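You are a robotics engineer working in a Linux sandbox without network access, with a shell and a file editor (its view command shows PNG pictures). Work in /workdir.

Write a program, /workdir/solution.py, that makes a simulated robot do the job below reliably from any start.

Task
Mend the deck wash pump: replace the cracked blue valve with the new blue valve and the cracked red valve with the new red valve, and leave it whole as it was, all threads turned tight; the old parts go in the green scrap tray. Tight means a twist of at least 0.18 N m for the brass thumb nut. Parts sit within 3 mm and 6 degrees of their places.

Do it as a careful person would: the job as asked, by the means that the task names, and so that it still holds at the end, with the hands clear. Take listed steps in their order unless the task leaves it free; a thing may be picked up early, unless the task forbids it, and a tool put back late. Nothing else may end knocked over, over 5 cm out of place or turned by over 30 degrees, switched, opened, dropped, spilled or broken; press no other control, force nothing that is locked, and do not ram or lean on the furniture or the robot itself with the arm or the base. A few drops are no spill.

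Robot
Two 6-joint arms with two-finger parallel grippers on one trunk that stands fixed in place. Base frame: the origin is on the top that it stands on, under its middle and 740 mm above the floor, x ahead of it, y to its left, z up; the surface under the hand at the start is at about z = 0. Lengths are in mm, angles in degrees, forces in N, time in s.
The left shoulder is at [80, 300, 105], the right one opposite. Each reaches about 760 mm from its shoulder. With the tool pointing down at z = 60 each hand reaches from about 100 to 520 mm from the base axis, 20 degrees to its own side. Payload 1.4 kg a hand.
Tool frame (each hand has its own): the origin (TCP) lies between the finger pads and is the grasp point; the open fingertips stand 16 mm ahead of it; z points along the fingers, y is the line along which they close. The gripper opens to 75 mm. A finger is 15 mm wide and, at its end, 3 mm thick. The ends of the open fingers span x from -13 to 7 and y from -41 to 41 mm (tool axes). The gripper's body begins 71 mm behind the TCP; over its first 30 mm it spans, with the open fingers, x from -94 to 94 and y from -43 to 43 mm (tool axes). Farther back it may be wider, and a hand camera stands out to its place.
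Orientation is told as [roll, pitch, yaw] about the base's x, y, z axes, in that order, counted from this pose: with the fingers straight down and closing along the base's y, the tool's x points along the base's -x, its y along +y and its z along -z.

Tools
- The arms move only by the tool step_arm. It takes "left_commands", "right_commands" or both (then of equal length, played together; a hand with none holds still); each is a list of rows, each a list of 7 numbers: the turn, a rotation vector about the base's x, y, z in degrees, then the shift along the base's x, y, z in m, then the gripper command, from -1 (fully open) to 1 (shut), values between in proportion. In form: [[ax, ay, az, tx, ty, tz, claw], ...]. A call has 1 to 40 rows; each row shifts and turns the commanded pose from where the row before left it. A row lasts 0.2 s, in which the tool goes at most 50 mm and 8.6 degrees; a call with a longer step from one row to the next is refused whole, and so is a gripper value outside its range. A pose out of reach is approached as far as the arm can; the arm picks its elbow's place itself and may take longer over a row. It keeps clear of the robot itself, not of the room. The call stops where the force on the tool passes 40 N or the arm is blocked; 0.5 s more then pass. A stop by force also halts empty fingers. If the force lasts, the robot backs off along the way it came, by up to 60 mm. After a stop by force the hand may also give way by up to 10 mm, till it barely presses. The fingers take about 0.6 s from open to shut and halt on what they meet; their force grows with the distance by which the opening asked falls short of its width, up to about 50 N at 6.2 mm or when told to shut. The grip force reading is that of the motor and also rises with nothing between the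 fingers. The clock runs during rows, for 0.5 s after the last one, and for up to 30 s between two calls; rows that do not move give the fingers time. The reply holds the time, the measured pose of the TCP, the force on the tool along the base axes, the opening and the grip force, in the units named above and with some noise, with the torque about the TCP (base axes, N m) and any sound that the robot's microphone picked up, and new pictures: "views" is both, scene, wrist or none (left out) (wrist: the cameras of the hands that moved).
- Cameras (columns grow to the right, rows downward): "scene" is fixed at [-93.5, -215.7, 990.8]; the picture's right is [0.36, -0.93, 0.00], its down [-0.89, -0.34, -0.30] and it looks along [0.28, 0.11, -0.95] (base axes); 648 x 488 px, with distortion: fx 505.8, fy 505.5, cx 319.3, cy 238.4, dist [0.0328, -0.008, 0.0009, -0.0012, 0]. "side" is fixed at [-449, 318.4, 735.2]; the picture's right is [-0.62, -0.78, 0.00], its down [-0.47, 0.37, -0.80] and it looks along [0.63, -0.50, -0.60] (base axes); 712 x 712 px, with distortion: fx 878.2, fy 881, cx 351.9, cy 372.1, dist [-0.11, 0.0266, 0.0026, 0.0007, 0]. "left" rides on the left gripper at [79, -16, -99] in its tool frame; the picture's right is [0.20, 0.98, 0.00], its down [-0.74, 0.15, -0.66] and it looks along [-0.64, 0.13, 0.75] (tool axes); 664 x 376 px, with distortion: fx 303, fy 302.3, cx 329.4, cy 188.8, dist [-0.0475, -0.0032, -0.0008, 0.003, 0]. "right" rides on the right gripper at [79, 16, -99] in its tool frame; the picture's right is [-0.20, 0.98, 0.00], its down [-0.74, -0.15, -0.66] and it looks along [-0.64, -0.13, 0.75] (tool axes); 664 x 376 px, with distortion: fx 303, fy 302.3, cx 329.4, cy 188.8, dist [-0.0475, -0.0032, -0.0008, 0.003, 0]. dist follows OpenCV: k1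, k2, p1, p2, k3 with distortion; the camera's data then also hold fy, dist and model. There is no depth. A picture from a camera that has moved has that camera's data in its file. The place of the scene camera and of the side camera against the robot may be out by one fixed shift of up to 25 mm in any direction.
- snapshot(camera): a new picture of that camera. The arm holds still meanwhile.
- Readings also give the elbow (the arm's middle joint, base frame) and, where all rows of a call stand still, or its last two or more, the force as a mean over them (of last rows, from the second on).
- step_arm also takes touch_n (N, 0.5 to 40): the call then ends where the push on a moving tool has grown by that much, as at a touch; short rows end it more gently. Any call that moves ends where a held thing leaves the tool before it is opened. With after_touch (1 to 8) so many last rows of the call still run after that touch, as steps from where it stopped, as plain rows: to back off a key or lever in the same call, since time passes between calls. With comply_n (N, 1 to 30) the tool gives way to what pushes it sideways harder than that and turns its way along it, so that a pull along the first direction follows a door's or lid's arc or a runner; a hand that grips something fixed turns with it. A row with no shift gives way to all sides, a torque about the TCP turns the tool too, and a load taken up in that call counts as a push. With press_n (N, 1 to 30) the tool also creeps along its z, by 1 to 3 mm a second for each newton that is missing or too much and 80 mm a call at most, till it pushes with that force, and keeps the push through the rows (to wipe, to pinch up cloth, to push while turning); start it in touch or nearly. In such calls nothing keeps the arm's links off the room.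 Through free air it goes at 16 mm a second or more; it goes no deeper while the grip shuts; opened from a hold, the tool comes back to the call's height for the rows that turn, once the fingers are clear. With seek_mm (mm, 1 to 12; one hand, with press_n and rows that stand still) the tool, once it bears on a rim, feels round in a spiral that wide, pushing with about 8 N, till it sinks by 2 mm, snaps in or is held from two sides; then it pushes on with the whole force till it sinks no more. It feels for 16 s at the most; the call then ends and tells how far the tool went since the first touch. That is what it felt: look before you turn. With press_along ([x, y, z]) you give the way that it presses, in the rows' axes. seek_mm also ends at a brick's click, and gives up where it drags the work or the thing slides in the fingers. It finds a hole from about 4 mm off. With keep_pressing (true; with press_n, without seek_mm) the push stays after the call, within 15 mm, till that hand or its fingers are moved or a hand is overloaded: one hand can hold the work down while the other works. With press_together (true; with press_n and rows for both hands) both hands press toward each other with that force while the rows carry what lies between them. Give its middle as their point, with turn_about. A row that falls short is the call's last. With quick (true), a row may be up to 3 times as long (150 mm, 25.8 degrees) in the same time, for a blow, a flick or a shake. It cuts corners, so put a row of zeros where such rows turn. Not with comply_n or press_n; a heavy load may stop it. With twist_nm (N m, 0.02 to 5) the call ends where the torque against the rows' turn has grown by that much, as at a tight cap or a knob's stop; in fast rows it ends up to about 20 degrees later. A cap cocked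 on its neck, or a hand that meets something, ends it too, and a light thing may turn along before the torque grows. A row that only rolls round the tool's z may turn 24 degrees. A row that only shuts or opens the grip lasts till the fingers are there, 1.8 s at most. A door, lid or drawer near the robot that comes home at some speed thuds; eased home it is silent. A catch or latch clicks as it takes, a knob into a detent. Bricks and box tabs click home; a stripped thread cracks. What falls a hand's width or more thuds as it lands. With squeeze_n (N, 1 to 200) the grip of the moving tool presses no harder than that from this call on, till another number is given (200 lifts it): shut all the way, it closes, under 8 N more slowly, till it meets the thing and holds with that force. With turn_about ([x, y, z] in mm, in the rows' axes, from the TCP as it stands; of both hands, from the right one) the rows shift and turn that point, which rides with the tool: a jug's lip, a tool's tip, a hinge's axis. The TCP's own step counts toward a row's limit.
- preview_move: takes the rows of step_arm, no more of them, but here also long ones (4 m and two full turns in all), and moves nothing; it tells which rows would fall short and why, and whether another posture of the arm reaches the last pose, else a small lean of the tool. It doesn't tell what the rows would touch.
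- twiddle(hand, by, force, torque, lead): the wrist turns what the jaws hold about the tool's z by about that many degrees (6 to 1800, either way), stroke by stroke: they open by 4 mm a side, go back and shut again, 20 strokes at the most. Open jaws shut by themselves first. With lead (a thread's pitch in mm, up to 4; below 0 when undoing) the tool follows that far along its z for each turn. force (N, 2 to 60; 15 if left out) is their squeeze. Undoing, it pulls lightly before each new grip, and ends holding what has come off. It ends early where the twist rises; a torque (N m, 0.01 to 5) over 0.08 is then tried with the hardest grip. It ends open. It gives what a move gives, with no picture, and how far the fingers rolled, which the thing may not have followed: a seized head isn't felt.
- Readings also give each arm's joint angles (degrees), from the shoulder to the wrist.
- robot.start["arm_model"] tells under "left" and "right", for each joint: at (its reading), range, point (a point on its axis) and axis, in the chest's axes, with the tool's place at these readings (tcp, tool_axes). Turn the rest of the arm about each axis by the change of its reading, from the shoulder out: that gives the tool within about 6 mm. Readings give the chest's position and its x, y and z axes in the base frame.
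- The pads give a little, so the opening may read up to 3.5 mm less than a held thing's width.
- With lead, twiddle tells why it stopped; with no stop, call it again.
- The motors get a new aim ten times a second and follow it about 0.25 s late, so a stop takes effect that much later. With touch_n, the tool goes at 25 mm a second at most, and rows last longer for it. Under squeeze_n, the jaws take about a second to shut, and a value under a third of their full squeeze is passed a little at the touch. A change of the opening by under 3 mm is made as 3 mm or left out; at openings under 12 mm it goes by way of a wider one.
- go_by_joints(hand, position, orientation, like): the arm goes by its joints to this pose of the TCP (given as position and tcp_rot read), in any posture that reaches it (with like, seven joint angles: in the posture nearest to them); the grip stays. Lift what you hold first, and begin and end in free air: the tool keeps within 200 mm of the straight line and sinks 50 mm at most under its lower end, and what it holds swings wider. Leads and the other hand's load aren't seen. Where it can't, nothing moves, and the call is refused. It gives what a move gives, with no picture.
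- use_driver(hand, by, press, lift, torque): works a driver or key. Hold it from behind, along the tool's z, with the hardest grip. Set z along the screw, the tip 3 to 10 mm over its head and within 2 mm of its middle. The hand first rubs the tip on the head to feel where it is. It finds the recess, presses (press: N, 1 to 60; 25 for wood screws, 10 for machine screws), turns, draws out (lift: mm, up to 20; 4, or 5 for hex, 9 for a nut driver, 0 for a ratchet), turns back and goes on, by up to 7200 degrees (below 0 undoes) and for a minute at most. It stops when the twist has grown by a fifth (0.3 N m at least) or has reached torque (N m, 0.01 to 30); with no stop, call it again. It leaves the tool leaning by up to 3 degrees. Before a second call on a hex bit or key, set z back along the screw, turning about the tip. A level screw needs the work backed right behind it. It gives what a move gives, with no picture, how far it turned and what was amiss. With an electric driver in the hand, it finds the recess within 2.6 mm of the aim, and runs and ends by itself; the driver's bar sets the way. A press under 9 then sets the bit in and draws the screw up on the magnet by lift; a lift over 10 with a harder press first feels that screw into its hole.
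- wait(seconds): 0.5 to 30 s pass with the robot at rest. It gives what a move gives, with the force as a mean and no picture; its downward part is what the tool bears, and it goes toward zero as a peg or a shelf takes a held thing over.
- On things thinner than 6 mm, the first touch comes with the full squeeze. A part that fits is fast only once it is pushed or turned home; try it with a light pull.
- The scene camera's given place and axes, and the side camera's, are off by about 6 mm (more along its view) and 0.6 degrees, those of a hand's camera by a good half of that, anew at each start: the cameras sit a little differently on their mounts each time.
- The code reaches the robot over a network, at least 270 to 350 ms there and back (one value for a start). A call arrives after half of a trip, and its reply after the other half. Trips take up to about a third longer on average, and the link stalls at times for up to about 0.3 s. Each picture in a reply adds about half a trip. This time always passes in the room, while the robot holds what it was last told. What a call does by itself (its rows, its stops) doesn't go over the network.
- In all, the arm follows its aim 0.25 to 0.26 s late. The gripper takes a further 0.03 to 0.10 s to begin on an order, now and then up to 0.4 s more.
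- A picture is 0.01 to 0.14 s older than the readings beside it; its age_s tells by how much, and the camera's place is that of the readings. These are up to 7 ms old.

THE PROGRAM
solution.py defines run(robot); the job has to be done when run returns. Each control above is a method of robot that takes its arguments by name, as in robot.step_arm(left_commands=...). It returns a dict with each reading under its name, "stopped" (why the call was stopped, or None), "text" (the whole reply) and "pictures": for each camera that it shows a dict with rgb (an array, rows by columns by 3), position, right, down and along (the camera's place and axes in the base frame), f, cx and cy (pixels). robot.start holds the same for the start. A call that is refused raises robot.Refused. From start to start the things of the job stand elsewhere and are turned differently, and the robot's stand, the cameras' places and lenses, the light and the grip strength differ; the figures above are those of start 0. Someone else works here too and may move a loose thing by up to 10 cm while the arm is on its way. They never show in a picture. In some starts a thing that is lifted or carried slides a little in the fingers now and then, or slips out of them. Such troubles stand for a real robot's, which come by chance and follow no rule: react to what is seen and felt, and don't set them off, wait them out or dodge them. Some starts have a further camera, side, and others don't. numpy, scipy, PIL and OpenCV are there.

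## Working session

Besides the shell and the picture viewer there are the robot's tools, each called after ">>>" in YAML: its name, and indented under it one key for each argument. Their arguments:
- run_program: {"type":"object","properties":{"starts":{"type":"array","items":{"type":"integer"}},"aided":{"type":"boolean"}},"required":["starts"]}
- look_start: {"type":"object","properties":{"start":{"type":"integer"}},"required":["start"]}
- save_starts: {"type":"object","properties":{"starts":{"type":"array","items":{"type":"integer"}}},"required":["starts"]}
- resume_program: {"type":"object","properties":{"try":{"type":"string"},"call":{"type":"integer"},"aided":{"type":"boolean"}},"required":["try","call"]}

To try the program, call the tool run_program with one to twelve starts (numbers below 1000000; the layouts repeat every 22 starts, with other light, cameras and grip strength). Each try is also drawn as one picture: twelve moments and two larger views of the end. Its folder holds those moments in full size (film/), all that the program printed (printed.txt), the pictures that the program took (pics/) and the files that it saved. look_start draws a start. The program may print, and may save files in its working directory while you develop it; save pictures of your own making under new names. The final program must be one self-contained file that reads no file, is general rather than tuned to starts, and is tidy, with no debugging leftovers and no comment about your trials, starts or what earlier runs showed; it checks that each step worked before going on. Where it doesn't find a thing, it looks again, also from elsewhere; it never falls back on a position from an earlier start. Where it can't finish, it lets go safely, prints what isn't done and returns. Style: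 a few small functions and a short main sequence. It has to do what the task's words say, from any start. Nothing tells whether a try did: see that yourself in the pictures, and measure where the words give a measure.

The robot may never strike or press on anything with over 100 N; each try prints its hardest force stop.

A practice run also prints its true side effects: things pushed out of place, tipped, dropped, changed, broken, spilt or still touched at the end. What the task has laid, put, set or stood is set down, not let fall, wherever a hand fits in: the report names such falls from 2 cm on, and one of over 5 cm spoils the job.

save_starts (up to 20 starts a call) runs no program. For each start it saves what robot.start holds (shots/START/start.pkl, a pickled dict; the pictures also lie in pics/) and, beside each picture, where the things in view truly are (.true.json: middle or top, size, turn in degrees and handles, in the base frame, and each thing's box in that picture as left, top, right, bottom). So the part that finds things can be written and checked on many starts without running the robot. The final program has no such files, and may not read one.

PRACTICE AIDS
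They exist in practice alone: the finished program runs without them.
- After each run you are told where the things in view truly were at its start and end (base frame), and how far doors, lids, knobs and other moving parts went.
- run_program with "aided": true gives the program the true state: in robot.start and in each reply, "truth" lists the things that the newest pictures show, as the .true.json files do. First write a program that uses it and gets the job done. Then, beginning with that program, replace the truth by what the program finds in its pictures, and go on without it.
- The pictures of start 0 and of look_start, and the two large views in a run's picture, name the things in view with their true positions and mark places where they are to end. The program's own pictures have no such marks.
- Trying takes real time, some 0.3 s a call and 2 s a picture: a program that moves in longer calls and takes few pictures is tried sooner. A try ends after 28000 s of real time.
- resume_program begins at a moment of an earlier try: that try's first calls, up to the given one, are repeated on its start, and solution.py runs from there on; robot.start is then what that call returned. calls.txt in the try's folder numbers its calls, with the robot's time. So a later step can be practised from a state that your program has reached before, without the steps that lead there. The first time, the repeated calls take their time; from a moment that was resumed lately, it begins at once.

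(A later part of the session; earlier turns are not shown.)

```bash
cd /workdir; wc -l dev/*.py; cat dev/a_geo.py dev/b_model.py
```

```text
   157 dev/a_geo.py
    44 dev/b_model.py
   169 dev/c_view.py
    24 dev/d_find.py
    46 dev/dbg.py
    39 dev/dims.py
   114 dev/e_cal.py
   195 dev/f_arm.py
    44 dev/fitarm.py
    72 dev/fitfinger.py
    18 dev/fitpump.py
   267 dev/g_bench.py
   309 dev/h_job.py
     1 dev/head.py
    28 dev/kin.py
    41 dev/lib.py
    13 dev/mont.py
    16 dev/off.py
    21 dev/rect.py
    86 dev/sfm.py
    37 dev/t_body.py
    26 dev/t_cal.py
    31 dev/t_parts.py
    23 dev/t_plan.py
    10 dev/t_scene.py
    51 dev/t_smoke.py
    14 dev/t_valve.py
    26 dev/t_wide.py
     9 dev/tab.py
     7 dev/tri0.py
    54 dev/x_nut.py
  1992 total
import functools
import itertools
from collections import Counter, namedtuple

import cv2
import numpy as np
from scipy.optimize import least_squares
from scipy.spatial import ConvexHull
from scipy.spatial.transform import Rotation

# ---------------------------------------------------------------- poses

inv, norm = np.linalg.inv, np.linalg.norm
UP = np.array([0.0, 0.0, 1.0])
TOOL_DOWN = np.diag([-1.0, 1.0, -1.0, 1.0])


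def pose_of(position=(0, 0, 0), rotation=np.eye(3)):
    pose = np.eye(4)
    pose[:3, :3], pose[:3, 3] = rotation, position
    return pose


def shift(x=0, y=0, z=0):
    return pose_of((x, y, z))


def turn(x=0, y=0, z=0):
    return pose_of(rotation=Rotation.from_rotvec((x, y, z), degrees=True).as_matrix())


def from_twist(twist):
    """The pose for a rotation vector (degrees) followed by a shift (mm)."""
    return shift(*twist[3:]) @ turn(*twist[:3])


def to_twist(pose):
    turns = Rotation.from_matrix(pose[..., :3, :3].reshape(-1, 3, 3)).as_rotvec(degrees=True)
    return np.concatenate([turns.reshape(pose[..., :3, 3].shape), pose[..., :3, 3]], -1)


def apply(pose, points):
    return np.asarray(points, float) @ pose[:3, :3].T + pose[:3, 3]


def heading(vector):
    return np.degrees(np.arctan2(vector[1], vector[0]))


def wrap(angle, period=360):
    return (angle + period / 2) % period - period / 2


def tilt(pose):
    return np.degrees(np.arccos(np.clip(pose[2, 2], -1, 1)))


def spread(*sigmas):
    return np.diag(np.square(np.array(sigmas, float)))


# ---------------------------------------------------------------- shapes

def prism(half_x, half_y, radius, z0, z1, bevel=0.0):
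    """The corners of an upright box with rounded vertical edges and a bevelled top."""
    steps = 8 if radius > 4 else 5
    angles = np.radians((np.arange(4 * steps) + 0.5) * 90 / steps)
    ring = np.c_[np.cos(angles), np.sin(angles)]
    core = np.sign(ring) * (half_x - radius, half_y - radius)
    levels = [(radius, z0)] + [(radius - bevel * (1 - np.cos(a)), z1 - bevel * (1 - np.sin(a)))
                               for a in np.radians([0, 30, 60, 90] if bevel else [0])]
    return np.vstack([np.c_[core + ring * r, np.full(len(ring), z)] for r, z in levels])


def cylinder(radius, z0, z1, bevel=0.0):
    return prism(radius, radius, radius, z0, z1, bevel)


def hexagon(radius, z0, z1):
    angles = np.radians(np.arange(6) * 60)
    return np.array([(radius * np.cos(a), radius * np.sin(a), z) for a in angles for z in (z0, z1)])


def box(xs, ys, zs):
    return np.array([(x, y, z) for x in xs for y in ys for z in zs], float)


def segment_distance(points, start, end):
    way = end - start
    along = np.clip(((points - start) * way).sum(-1) / (way * way).sum(-1), 0, 1)
    return norm(points - start - along[..., None] * way, axis=-1)


class Shape:
    """Convex solids, with points along their edges and along rings drawn on their level faces."""

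    def __init__(self, solids, rings=(), plain=(), seamless=False):
        self.corners = [np.array(s, float) for s in [*solids, *plain]]
        hulls = [ConvexHull(c) for c in self.corners]
        self.planes = [np.unique(h.equations.round(4), axis=0) for h in hulls]
        edges = [(*h.points[np.delete(h.simplices[i], k)], h.equations[i, :3], h.equations[j, :3], False)
                 for h in hulls[:len(solids)] for i, near in enumerate(h.neighbors) for k, j in enumerate(near)
                 if j > i and h.equations[i, :3] @ h.equations[j, :3] < 0.99999]
        seams = Counter(corner for c in self.corners for corner in set(map(tuple, c)))
        edges = [e for e in edges
                 if not (seamless and e[0][2] == e[1][2] and seams[tuple(e[0])] > 1 and seams[tuple(e[1])] > 1)]
        for x, y, z, radius in rings:
            ring = cylinder(radius, z, z) + (x, y, 0)
            edges += [(a, b, UP, UP, True) for a, b in zip(ring[:len(ring) // 2], np.roll(ring[:len(ring) // 2], 1, 0))]
        rows = []
        for a, b, first, second, marked in edges:
            count = int(np.ceil(norm(b - a) / 2))
            sharp = marked or (first @ second < 0.6 and not seamless)
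            rows += [np.r_[a + (b - a) * (i + 0.5) / count, (b - a) / count, first, second, sharp] for i in range(count)]
        self.rows = np.array(rows).reshape(-1, 13)

    def outline(self, eye):
        """The edge points, and their steps along the edge, that face an eye at this place."""
        sight = eye - self.rows[:, :3]
        first, second = ((sight * self.rows[:, k:k + 3]).sum(1) > 0 for k in (6, 9))
        rows = self.rows[(first != second) | (first & (self.rows[:, 12] > 0))]
        return rows[:, :3], rows[:, 3:6]

    def hides(self, points, eye, margin):
        """Which points the solids, grown by the margin, hide from the eye."""
        hidden = np.zeros(len(points), bool)
        for planes in self.planes:
            start = points @ planes[:, :3].T + planes[:, 3] - margin
            rate = (eye - points) @ planes[:, :3].T + 1e-9
            crossing = -start / rate
            enter = np.where(rate < 0, crossing, 0).max(1, initial=0)
            hidden |= enter < np.where(rate > 0, crossing, 1).min(1, initial=1)
        return hidden

    def gaps(self, points):
        """For each row of points, about how near it comes to each solid."""
        gaps = []
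        for corners, planes in zip(self.corners, self.planes):
            gap = np.maximum(corners.min(0) - points, points - corners.max(0)).max(-1)
            near = gap < 25
            gap[near] = np.maximum(gap[near], (points[near] @ planes[:, :3].T + planes[:, 3]).max(-1))
            gaps.append(gap.min(-1))
        return gaps

    def skin(self):
        """Points spread over the solids' surfaces, the closer the nearer they are to the origin."""
        points = []
        for hull in map(ConvexHull, self.corners):
            for a, b, c in hull.points[hull.simplices]:
                count = int(max(norm(b - a), norm(c - a), norm(c - b)) / 5) + 1
                points += [a + ((b - a) * i + (c - a) * j) / count for i in range(count + 1) for j in range(count + 1 - i)]
        points = np.vstack([*self.corners, points])
        cells = np.select([norm(points, axis=1) < 32, norm(points, axis=1) < 75], [5, 10], 20)[:, None]
        return points[np.unique(np.c_[points // cells, cells], axis=0, return_index=True)[1]]


# ---------------------------------------------------------------- the things, each in its own frame (mm)

STUD_X, STUD_TOP, SEAT_X, SEAT_FLOOR, BODY_TOP, HEAD_TOP = 58.0, 129.0, 23.0, 90.0, 100.0, 122.0
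PORT_X, PORT_Y, PORT_Z, NUT_HEIGHT, TRAY_FLOOR = 23.0, -46.0, 88.6, 15.3, 4.0
ENDS = (-STUD_X, STUD_X)
BODY_SOLIDS = [prism(73.9, 34.05, 6.2, 77, BODY_TOP), prism(69.5, 52.1, 0.3, 8.4, 8.6), cylinder(34.2, 8.6, 77),
               *[apply(shift(x, 0, PORT_Z) @ turn(x=90), cylinder(7.6, 34, 56.8)) for x in (-PORT_X, PORT_X)]]
HEAD_SOLIDS = [prism(73.85, 27.85, 6, 0, 22), cylinder(16.7, 22, 40, bevel=1.5)]
CLOSED_SOLIDS = BODY_SOLIDS + [solid + (0, 0, BODY_TOP) for solid in HEAD_SOLIDS]

NUT = Shape([cylinder(13.55, 6, NUT_HEIGHT), cylinder(7.5, 0, 6)], rings=[(0, 0, NUT_HEIGHT, 3.46)])
VALVE = Shape([cylinder(12.2, 0.8, 10.2), hexagon(7.15, 10.2, 25)])
HEAD = Shape(HEAD_SOLIDS, rings=[(x, 0, 22, 3.46) for x in ENDS])
TRAY = Shape([prism(55, 44.7, 5.5, 0, 25)])
TRAY_WALLS = Shape([], plain=[box(xs, ys, (0, 25)) for s in (-1, 1)
                              for xs, ys in (((-55, 55), (40 * s, 45 * s)), ((50 * s, 55 * s), (-45, 45)))])
OPEN_PUMP = Shape(BODY_SOLIDS + [cylinder(2.8, BODY_TOP, STUD_TOP) + (x, 0, 0) for x in ENDS],
                  rings=[(x, 0, BODY_TOP, 13.26) for x in (-SEAT_X, SEAT_X)])
CLOSED_PUMP = Shape(CLOSED_SOLIDS)
WHOLE_PUMP = Shape(CLOSED_SOLIDS + [NUT.corners[0] + (x, 0, HEAD_TOP) for x in ENDS],
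                   rings=[(x, 0, HEAD_TOP + NUT_HEIGHT, 3.46) for x in ENDS])

# ---------------------------------------------------------------- the robot's own shape

OPEN = 75.0
# A finger's cross sections in the tool frame: z, near x, far x, inner y, outer y.
FINGER = [(14.4, 6.2, -4.7, 0, 2.7), (0, 6.3, -17.7, 0, 5.3), (-12.5, 6.5, -29, 0.8, 7.4), (-48, 6.5, -61, 3, 22)]
WRIST = Shape([], plain=[cylinder(31, -250, -75) + (-44, 0, 0), box((74, 98), (-28, 28), (-118, -94))])
POLE = Shape([], plain=[cylinder(48, 0, 42), cylinder(34, 42, 105),
                        np.vstack([cylinder(18, 105, 105), cylinder(18, 700, 700) + (-190, 0, 0)])])


@functools.lru_cache(None)
def fingers(opening):
    """The gripper at this opening, in the tool frame."""
    solids, plain = [], [box((-94, 10), (-52, 52), (-80, -63))]
    for side in (-1, 1):
        cuts = [[(x, side * (y + opening / 2), z) for x, y in ((near, inner), (near, outer), (far, inner), (far, inner + 1))]
                for z, near, far, inner, outer in FINGER]
        solids += [a + b for a, b in zip(cuts, cuts[1:])]
        plain.append(box((7, -90), side * (np.array([3, 24]) + opening / 2), (-48, -70)))
    return Shape(solids, plain=plain, seamless=True)
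```

```bash
cd /workdir; cat dev/f_arm.py dev/h_job.py
```

```text
# ---------------------------------------------------------------- moving

class Trouble(Exception):
    """A step of the job that went wrong."""


def pointing_down(position, yaw):
    """The tool upright at this place, with its camera looking toward the yaw."""
    return shift(*position) @ turn(z=yaw) @ TOOL_DOWN


def crowding(gaps):
    return 6 * np.exp(-np.maximum(gaps, -8) / 8).sum(-1)


class Arm:
    """One arm, moved and read in true poses."""

    TUCKED = np.array([0.0, -22, 105, 84, 90, 0])
    LIFTS = np.array([0, 15, 30, 48, 75, 105, 135])

    def __init__(self, bench, side):
        self.bench, self.side, self.joints = bench, side, bench.calibration.joints[side]
        self.opening, self.goal = OPEN, self.told

    def reading(self, name):
        return self.bench.reply[f"{self.side}_{name}"]

    @property
    def angles(self):
        return np.array(self.reading("joint angles"))[self.joints.used]

    @property
    def told(self):
        rotation = Rotation.from_euler("xyz", self.reading("tcp_rot"), degrees=True).as_matrix()
        return pose_of(self.reading("position"), rotation) @ TOOL_DOWN

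    @property
    def errors(self):
        return self.bench.calibration.errors(self.side)

    @property
    def pose(self):
        return self.joints.correction(self.angles, self.errors) @ self.told

    @property
    def load(self):
        return next((thing for thing in self.bench.things if thing.carrier is self), None)

    def bearing(self, place):
        return heading(place[:2] - self.joints.foot[:2])

    def solve(self, poses):
        return self.joints.solve(poses, self.errors)

    def eased(self, pose, slack=1.0):
        """The pose, with the fingers swung outward about their tips as little as the wrist's range needs."""
        frame, leans = shift(*apply(pose, (0, 0, 8))) @ turn(z=self.bearing(pose[:, 3])), np.arange(0, 31, 6)
        wrist = self.solve([frame @ turn(y=-lean) @ inv(frame) @ pose for lean in leans])[:, 3]
        lean = np.interp(slack - self.joints.range[3, 1], -wrist, leans)
        return frame @ turn(y=-lean) @ inv(frame) @ pose

    def rows(self, postures, step=25.0, turning=8.0):
        """Rows that lead on from the last goal through these joint readings."""
        if self.joints.slack(postures).min() < -4:
            raise Trouble(f"the {self.side} arm does not reach that far")
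        rows = []
        for goal in self.joints.forward(postures):
            rotation, way = to_twist(goal @ inv(self.goal))[:3], goal[:3, 3] - self.goal[:3, 3]
            count = int(max(norm(way) / step, norm(rotation) / turning) + 1)
            rows += [[*map(float, rotation / count), *map(float, way / count / 1000), self.claw]] * count
            self.goal = goal
        return rows

    @property
    def claw(self):
        return 1 - 2 * self.opening / OPEN

    def still(self, count=1):
        return [[0.0] * 6 + [self.claw]] * count

    def send(self, rows, **options):
        """Play the rows; whether they ended at a touch or a twist that the options ask for."""
        if max(norm(row[:3]) for row in rows) > 8.5:
            options["quick"] = True
        for first in range(0, len(rows), 40):
            reply = self.bench.call("step_arm", **{f"{self.side}_commands": rows[first:first + 40]}, **options)
            stopped = reply["stopped"] or ""
            if stopped or "out of reach" in reply["text"]:
                self.goal = self.told
            if stopped:
                break
        if stopped and "asked" not in stopped:
            self.bench.call("wait", seconds=1)
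        if self.load and self.reading("grip_width") < self.load.width - 7:
            raise Trouble(f"the {self.load.lose()} has left the fingers")
        if stopped and "asked" not in stopped:
            raise Trouble(stopped)
        return bool(stopped)

    def move(self, *poses, step=25.0, **options):
        return self.send(self.rows(self.solve(poses), step) + self.still(), **options)

    def rebase(self, share=1.0):
        """In free air, let the next rows also take up this share of what the soft joints have left over."""
        self.goal = self.goal @ from_twist(to_twist(inv(self.goal) @ self.told) * share)

    def settle(self, pose, within=0.9, step=12.0):
        """Go to the pose through free air, as closely as the joints' friction lets."""
        for _ in range(3):
            self.move(pose, step=step)
            miss = to_twist(inv(pose) @ self.pose)
            miss = norm(miss[3:]) + norm(miss[:3]) * 0.5
            self.rebase(1 if miss > 2.5 else 0.6)
            if miss < within:
                break

    def grip(self, opening, **options):
        self.opening = opening
        self.send(self.still(), **options)
        return self.reading("grip_width")

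    def gaps(self, postures, opening=None, target=None):
        """How near the hand comes to each obstacle in each posture; its load counts, unless it is the target."""
        skin = [fingers(round(opening or self.reading("grip_width"))).skin, WRIST.skin]
        if self.load not in (None, target):
            skin.append(apply(self.load.local, self.load.shape.skin))
        poses = self.joints.bent(postures, self.errors)
        points = np.vstack(skin) @ poses[:, :3, :3].transpose(0, 2, 1) + poses[:, None, :3, 3]
        gaps = [points[..., 2].min(-1)]
        for shape, pose in self.bench.scenery(target, self.load):
            gaps += shape.gaps(apply(inv(pose), points))
        upper = self.joints.links(postures + self.errors[:6])[1][:, None, :3]
        shoulder, elbow = (upper @ np.r_[self.joints.points[k], 1] for k in (1, 2))
        own = [segment_distance(points, *ends).min(-1) - radius for *ends, radius in
               ((self.joints.foot, self.joints.foot + 90 * UP, 42), (shoulder, shoulder + UP, 46), (shoulder, elbow, 33))]
        return np.array(gaps + [gap - 6 for gap in own + POLE.gaps(points)]).T

    def previewed(self, postures):
        """Whether the robot itself finds all these postures in reach, one after the other."""
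        goal, rows = self.goal, self.rows(postures, 999, 999)
        self.goal = goal
        return "fall short" not in self.bench.robot.preview_move(**{f"{self.side}_commands": rows})["text"]

    def route(self, goal, then=()):
        """Postures on a clear way to the goal, straight or by way of tucked ones; None if there is none."""
        if self.joints.slack(goal) < 0:
            return None
        start, ways = self.angles, []
        first, last = (np.r_[end[0], self.TUCKED[1:5], end[5]] for end in (start, goal))
        square = [np.r_[end[0], self.TUCKED[1:]] for end in (start, goal)]
        for vias in ([], [first], [last], [first, last], square, [first, *square, last]):
            stations = [start, *vias, goal]
            way = np.vstack([start] + [np.linspace(a, b, int(norm((b - a) * (1, 1.3, 1.3, 1, 1, 0.4)) / 7) + 2)[1:]
                                       for a, b in zip(stations, stations[1:])])
            gaps = self.gaps(way)
            if np.all(gaps.min(0) > np.minimum(gaps[[0, -1]].min(0) - 1, 7)):
                ways.append((len(way) / 8 + crowding(gaps.min(0)), way[1:]))
        for _, way in sorted(ways, key=lambda w: w[0])[:2]:
            if self.previewed(np.vstack([way[::-1][::len(way) // 25 + 1][::-1], *then])):
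                return way
        return None

    def travel(self, posture, then=()):
        """Go to the posture on a clear way, if there is one and the postures to follow are in reach too."""
        way = self.route(posture, then)
        if way is not None:
            self.send(self.rows(way, 25 if self.load else 35) + self.still())
            self.rebase()
        return way is not None

    def tuck(self):
        self.travel(self.TUCKED)

    def rate(self, goals, least, opening, target):
        """For each goal, how awkward it is to come down to it from at least so high, and the postures of that way."""
        lines = self.solve([shift(z=lift) @ goal for goal in goals for lift in self.LIFTS]).reshape(len(goals), -1, 6)
        free = np.logical_and.accumulate(self.joints.slack(lines) > 2.5, 1)
        gaps = self.gaps(np.vstack([self.angles, lines[free]]), opening, target)
        room = np.full((*free.shape, gaps.shape[1]), -1.0)
        room[free] = gaps[1:]
        room = np.minimum.accumulate(room, 1)
        costs = crowding(room) - self.LIFTS / 60 + np.abs(lines[:, :1, 5]) / 80
        costs[(room.min(-1) < 0) | (self.LIFTS < least)] = np.inf
        return costs.min(1), [line[level::-1] for line, level in zip(lines, costs.argmin(1))]

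    def approach(self, goals, costs, least, opening, target):
        """Go to above the best of the goals that is in reach; its index and the height above it."""
        awkward, lines = self.rate(goals, least, opening, target)
        for index in np.argsort(awkward + costs)[:30]:
            if np.isfinite(awkward[index]) and self.travel(lines[index][0], lines[index][1:]):
                return index, self.LIFTS[len(lines[index]) - 1]
        raise Trouble(f"the {self.side} hand finds no way in for the {target.name}")


# ---------------------------------------------------------------- picking up and putting down

YAWS, LEANS = np.arange(0, 360, 15), np.array([0, 12, 24, 36, -12, -24])


def grasps(thing):
    """Tool poses round the thing's upright axis, in its own frame, and how unwelcome each is."""
    poses = [pointing_down((0, 0, thing.grip - 8), yaw) @ turn(y=-lean) @ shift(z=-8) for lean in LEANS for yaw in YAWS]
    askew = np.abs(wrap(YAWS, 60)) / 10 * (thing.shape is VALVE)
    return np.array(poses), (np.abs(LEANS[:, None]) / (2 if thing.shape is NUT else 8) + askew).ravel()


def headroom(thing, pose):
    """How high the thing has to be lifted from this pose to be clear of what stands round it."""
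    return 45 if thing.shape is HEAD or (thing.shape is VALVE and pose[2, 3] > 50) else 15 if pose[2, 3] > 50 else 30


def pick(arm, thing, target):
    """Take the thing up, with a grasp that also serves at the target."""
    poses, costs = grasps(thing)
    later = arm.rate(target @ poses, headroom(thing, target), thing.opening, thing)[0].reshape(len(LEANS), -1)
    if thing.shape is not HEAD or target[2, 3] < 50:
        later[:] = later.min(1, keepdims=True)
    if thing.pose is None:
        find(arm, [thing])
    arm.opening, planned = thing.opening, thing.pose
    index, lift = arm.approach(planned @ poses, costs + np.minimum(later.ravel(), 30), headroom(thing, planned), thing.opening, thing)
    for height in (min(lift, 75), 20):
        arm.settle(shift(z=height) @ shift(*(thing.pose - planned)[:3, 3]) @ planned @ poses[index], 1.5)
        look_at(arm, thing)
        if norm((thing.pose - planned)[:3, 3]) > 15:
            raise Trouble(f"the {thing.name} is not where it was")
    goal = shift(*(thing.pose - planned)[:3, 3]) @ planned @ poses[index]
    arm.settle(shift(z=16) @ goal)
    close_on(arm, thing, goal)
    arm.move(shift(z=lift) @ goal, step=10)
    arm.rebase()


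def look_at(arm, thing):
    """See that the thing still stands where it did, or where it has gone."""
    view = snapshot(arm)
    if thing.carrier is arm.bench.pump:
        sight_pump(arm, view)
    if not sight(arm, view, thing) and not discover(arm, view, thing):
        raise Trouble(f"the {thing.lose()} is not where it was")


def close_on(arm, thing, goal):
    """Come down round the thing and shut the fingers on it."""
    if arm.move(goal, step=4, touch_n=8) and arm.pose[2, 3] > goal[2, 3] + 4:
        arm.move(shift(z=30) @ goal)
        raise Trouble(f"the fingers met something at the {thing.name}")
    if abs(arm.grip(0, squeeze_n=thing.squeeze) - thing.width) > 4:
        arm.grip(thing.opening)
        arm.move(shift(z=30) @ goal)
        raise Trouble(f"the fingers missed the {thing.name}")
    thing.put(thing.pose, arm)
    thing.local[1, 3] -= apply(thing.local, (0, 0, thing.grip - 8))[1]
    sight_load(arm, snapshot(arm))


def bring(arm, targets, costs):
    """Carry the load to above the best of these poses; that pose and the height above it."""
    thing = arm.load
    sight_load(arm, snapshot(arm))
    index, lift = arm.approach(np.array(targets) @ inv(thing.local), costs, headroom(thing, targets[0]), thing.opening, thing)
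    return targets[index], lift


def let_go(arm, carrier, lift):
    thing, here = arm.load, arm.pose
    thing.put(upright(thing.pose), carrier)
    arm.grip(thing.opening)
    arm.rebase()
    arm.move(shift(z=lift) @ here, step=10)
    arm.rebase()


def set_down(arm, place, carrier=None):
    """Stand the load at this place on the table or in the tray."""
    thing = arm.load
    target, lift = bring(arm, [shift(*place) @ turn(z=yaw) for yaw in YAWS], 0)
    sight_load(arm, snapshot(arm))
    goal = target @ inv(thing.local)
    arm.settle(shift(z=8) @ goal, 2)
    arm.move(shift(z=-6) @ goal, step=1.6, touch_n=5)
    log("set down", thing.name, thing.pose[:3, 3] - place)
    if thing.pose[2, 3] > place[2] + 7:
        arm.move(shift(z=lift) @ goal)
        raise Trouble(f"the {thing.name} met something on its way down")
    let_go(arm, carrier, lift)
    look_at(arm, thing)


def line_up(arm, local, height):
    """Hold the load at this height over a pose on the pump, as seen in one picture of both."""
    thing, pump = arm.load, arm.bench.pump
    for attempt in range(5):
        view = snapshot(arm)
        seen = sight_pump(arm, view)
        if seen is None or not sight_load(arm, view):
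            raise Trouble(f"the {thing.name} and the pump cannot both be seen")
        miss = to_twist(inv(seen @ local @ shift(z=height)) @ thing.pose)
        log("line up", thing.name, miss)
        if norm(miss[3:5]) + (abs(miss[2]) if thing.shape is HEAD else 0) < 0.55 and abs(miss[5]) < 2.5:
            break
        arm.settle(seen @ local @ shift(z=height) @ inv(thing.local), 0.5)
    return seen @ local @ inv(thing.local)


def fit_in(arm, home, entry):
    """Put the load into its place on the pump, which it enters so many millimetres above that place."""
    thing, pump = arm.load, arm.bench.pump
    yaws = YAWS if thing.shape is VALVE else [0]
    target, lift = bring(arm, [pump.pose @ home @ turn(z=yaw) for yaw in yaws], 3.0 * (np.array(yaws) % 60 > 0))
    local = inv(pump.pose) @ target
    line_up(arm, local, lift) if lift < entry + 12 else arm.settle(pump.pose @ local @ shift(z=entry + 10) @ inv(thing.local), 2)
    for attempt in range(3):
        goal = line_up(arm, local, entry + 4)
        here = arm.pose
        down = shift(z=goal[2, 3] - here[2, 3] - 3) @ here
        arm.move(*[shift(z=h) @ down for h in (entry, entry / 2, 0)], step=2, touch_n=6)
        log("fit in", thing.name, to_twist(inv(pump.pose @ local) @ thing.pose))
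        if arm.pose[2, 3] > goal[2, 3] + 2.5:
            arm.send(arm.still(3), press_n=8, seek_mm=4, press_along=[0, 0, -1])
            arm.goal = arm.told
            log("sought", thing.name, to_twist(inv(pump.pose @ local) @ thing.pose))
        if arm.pose[2, 3] < goal[2, 3] + 2.5:
            let_go(arm, pump, lift)
            look_at(arm, thing)
            log("fitted", thing.name, to_twist(inv(home) @ thing.local))
            return
        arm.move(shift(z=entry + 4) @ goal, step=3)
        arm.rebase()
    raise Trouble(f"the {thing.name} does not go into its place")


# ---------------------------------------------------------------- the nuts

SWEEP, PITCH = 120, 1.0


def over_stud(arm, nut, height, roll):
    """The tool round the nut's stud, set for a nut that stands so high over its home."""
    place = apply(arm.bench.pump.pose @ nut.home, (0, 0, nut.grip + height))
    return arm.eased(pointing_down(place, arm.bearing(place) + roll))


def stroke(arm, nut, heights, rolls, step=22):
    """Rows that roll the tool round the stud."""
    shares = np.linspace(0, 1, int(abs(rolls[1] - rolls[0]) / step) + 2)[1:]
    poses = [over_stud(arm, nut, np.interp(t, (0, 1), heights), np.interp(t, (0, 1), rolls)) for t in shares]
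    return arm.rows(arm.solve(poses), turning=24)


def wind_back(arm, nut, height, roll):
    """Open the fingers and roll back for the next stroke."""
    rows = arm.rows(arm.solve([over_stud(arm, nut, height, -roll)])) + arm.still()
    arm.opening = 36
    arm.send(rows + arm.still() + stroke(arm, nut, (height, height), (-roll, roll)) + arm.still())
    arm.goal[2, 3] = arm.told[2, 3]
    arm.rebase(0.3)
    arm.opening = 0


def comes_off(arm, nut, height, roll):
    """Whether the gripped nut follows a light pull."""
    for pull, limit in ((3.5, -3.5), (6.5, -5)):
        arm.move(over_stud(arm, nut, height + pull, roll), step=1.8)
        if arm.reading("ft_force")[2] < limit:
            return False
    return True


def unscrew(arm, nut):
    """Turn the nut off its stud and hold it above."""
    arm.opening = nut.opening
    if not arm.travel(arm.solve([over_stud(arm, nut, 25, -SWEEP)])[0]):
        raise Trouble(f"the {arm.side} hand finds no way to the nut")
    for height in (25, 14):
        arm.settle(over_stud(arm, nut, height, -SWEEP), 1.5)
        if sight_pump(arm, snapshot(arm)) is None:
            raise Trouble("the pump is not where it was")
    arm.settle(over_stud(arm, nut, 1, -SWEEP))
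    arm.opening = 0
    for count in range(16):
        low, high = 1 + PITCH * 2 * SWEEP / 360 * np.array([count, count + 1])
        arm.send(arm.still() + stroke(arm, nut, (low, high), (-SWEEP, SWEEP)) + arm.still(), squeeze_n=nut.squeeze)
        nut.local = nut.home @ shift(z=high - 1)
        if count >= 7 and comes_off(arm, nut, high, SWEEP):
            nut.put(nut.pose @ shift(z=6), arm)
            arm.move(over_stud(arm, nut, high + 22, SWEEP), step=5)
            arm.rebase()
            return
        wind_back(arm, nut, high, -SWEEP)
    raise Trouble("the nut does not come off")


def screw_on(arm, nut):
    """Start the held nut on its stud and turn it tight."""
    pump = arm.bench.pump
    entry = STUD_TOP - HEAD_TOP
    if not arm.travel(arm.solve([over_stud(arm, nut, entry + 18, SWEEP)])[0]):
        raise Trouble(f"the {arm.side} hand finds no way to the stud")
    arm.settle(over_stud(arm, nut, entry + 10, SWEEP), 2)
    local = nut.home @ turn(z=heading((inv(pump.pose) @ nut.pose)[:, 0]))
    goal = line_up(arm, local, entry + 3)
    arm.move(shift(z=goal[2, 3] - arm.pose[2, 3] + entry - 5) @ arm.pose, step=1.2, touch_n=4)
    height = arm.pose[2, 3] - HEAD_TOP - nut.grip
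    log("on stud", to_twist(inv(pump.pose @ local) @ nut.pose), height)
    view = snapshot(arm); sight_pump(arm, view); sight_load(arm, view)
    log("on stud", to_twist(inv(pump.pose @ local) @ nut.pose), height)
    for count in range(3):
        arm.send(stroke(arm, nut, (height - 0.5, height - 1.2), (SWEEP, -SWEEP)) + arm.still())
        log("first stroke", arm.pose[2, 3] - HEAD_TOP - nut.grip - height)
        if not comes_off(arm, nut, height - 0.7, -SWEEP):
            break
        arm.send(stroke(arm, nut, (height + 5, height + 5), (-SWEEP, SWEEP)) + arm.still())
        arm.move(over_stud(arm, nut, height - 1, SWEEP), step=1.5)
    else:
        raise Trouble("the nut does not take the thread")
    nut.put(pump.pose @ nut.home @ shift(z=entry - 2), pump)
    height -= 0.7
    for count in range(14):
        wind_back(arm, nut, height, SWEEP)
        low = max(height - PITCH * 2 * SWEEP / 360, 0)
        if arm.send(arm.still() + stroke(arm, nut, (height, low), (SWEEP, -SWEEP)) + arm.still(), squeeze_n=nut.squeeze, twist_nm=0.12):
            break
        height = low
    else:
        raise Trouble("the nut does not draw tight")
    nut.local = nut.home
    for attempt in range(4):
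        arm.grip(36)
        arm.rebase()
        roll = wrap(heading(-arm.pose[:, 0]) - arm.bearing(nut.pose[:, 3]))
        arm.send(stroke(arm, nut, (height, 0.5), (roll, 30)) + arm.still())
        arm.settle(over_stud(arm, nut, 0.5, 30))
        arm.grip(0, squeeze_n=45)
        arm.send(arm.still(3))
        idle = arm.reading("wrist_torque")[2]
        for roll in range(24, -40, -6):
            arm.move(over_stud(arm, nut, 0.5, roll))
            if arm.reading("wrist_torque")[2] > 0.33:
                arm.grip(nut.opening)
                arm.rebase()
                arm.move(over_stud(arm, nut, 28, roll), step=10)
                arm.rebase()
                return
    raise Trouble("the nut does not draw tight")


# ---------------------------------------------------------------- the job

def persist(step, *arguments):
    """Do a step, taking it up again from where things then stand if it goes wrong."""
    for attempt in range(5):
        try:
            return step(*arguments)
        except Trouble as trouble:
            log("TROUBLE", trouble)
            last = trouble
    raise last


def take_off_nut(arm, nut):
    spot = free_spot(arm, 60)
    if nut.carrier is arm.bench.pump:
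        unscrew(arm, nut)
    if arm.load:
        set_down(arm, spot)


def take_off_head(arm, head):
    spot = free_spot(arm, 105)
    if head.carrier is arm.bench.pump:
        pick(arm, head, shift(*spot))
    if arm.load:
        set_down(arm, spot)


def scrap(arm, valve):
    tray = arm.bench.tray
    place = apply(tray.pose, (valve.home[0, 3], 0, TRAY_FLOOR))
    if not arm.load:
        pick(arm, valve, shift(*place))
    set_down(arm, place, tray)


def mount(arm, thing, home, entry):
    if not arm.load:
        pick(arm, thing, arm.bench.pump.pose @ home)
    fit_in(arm, home, entry)


def put_on_nut(arm, nut):
    if not arm.load:
        pick(arm, nut, arm.bench.pump.pose @ nut.home)
    screw_on(arm, nut)


def steps(b):
    left, right = b.left, b.right
    return [(get_bearings, b), (find, right, [b.tray, *b.new]),
            (take_off_nut, right, b.nuts[1]), (right.tuck,), (take_off_nut, left, b.nuts[0]), (take_off_head, left, b.head), (left.tuck,),
            (scrap, right, b.old[0]), (mount, right, b.new[0], b.old[0].home, 10),
            (scrap, right, b.old[1]), (mount, right, b.new[1], b.old[1].home, 10), (right.tuck,),
            (mount, left, b.head, b.head.home, 29), (put_on_nut, left, b.nuts[0]), (left.tuck,), (put_on_nut, right, b.nuts[1]), (right.tuck,)]
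```

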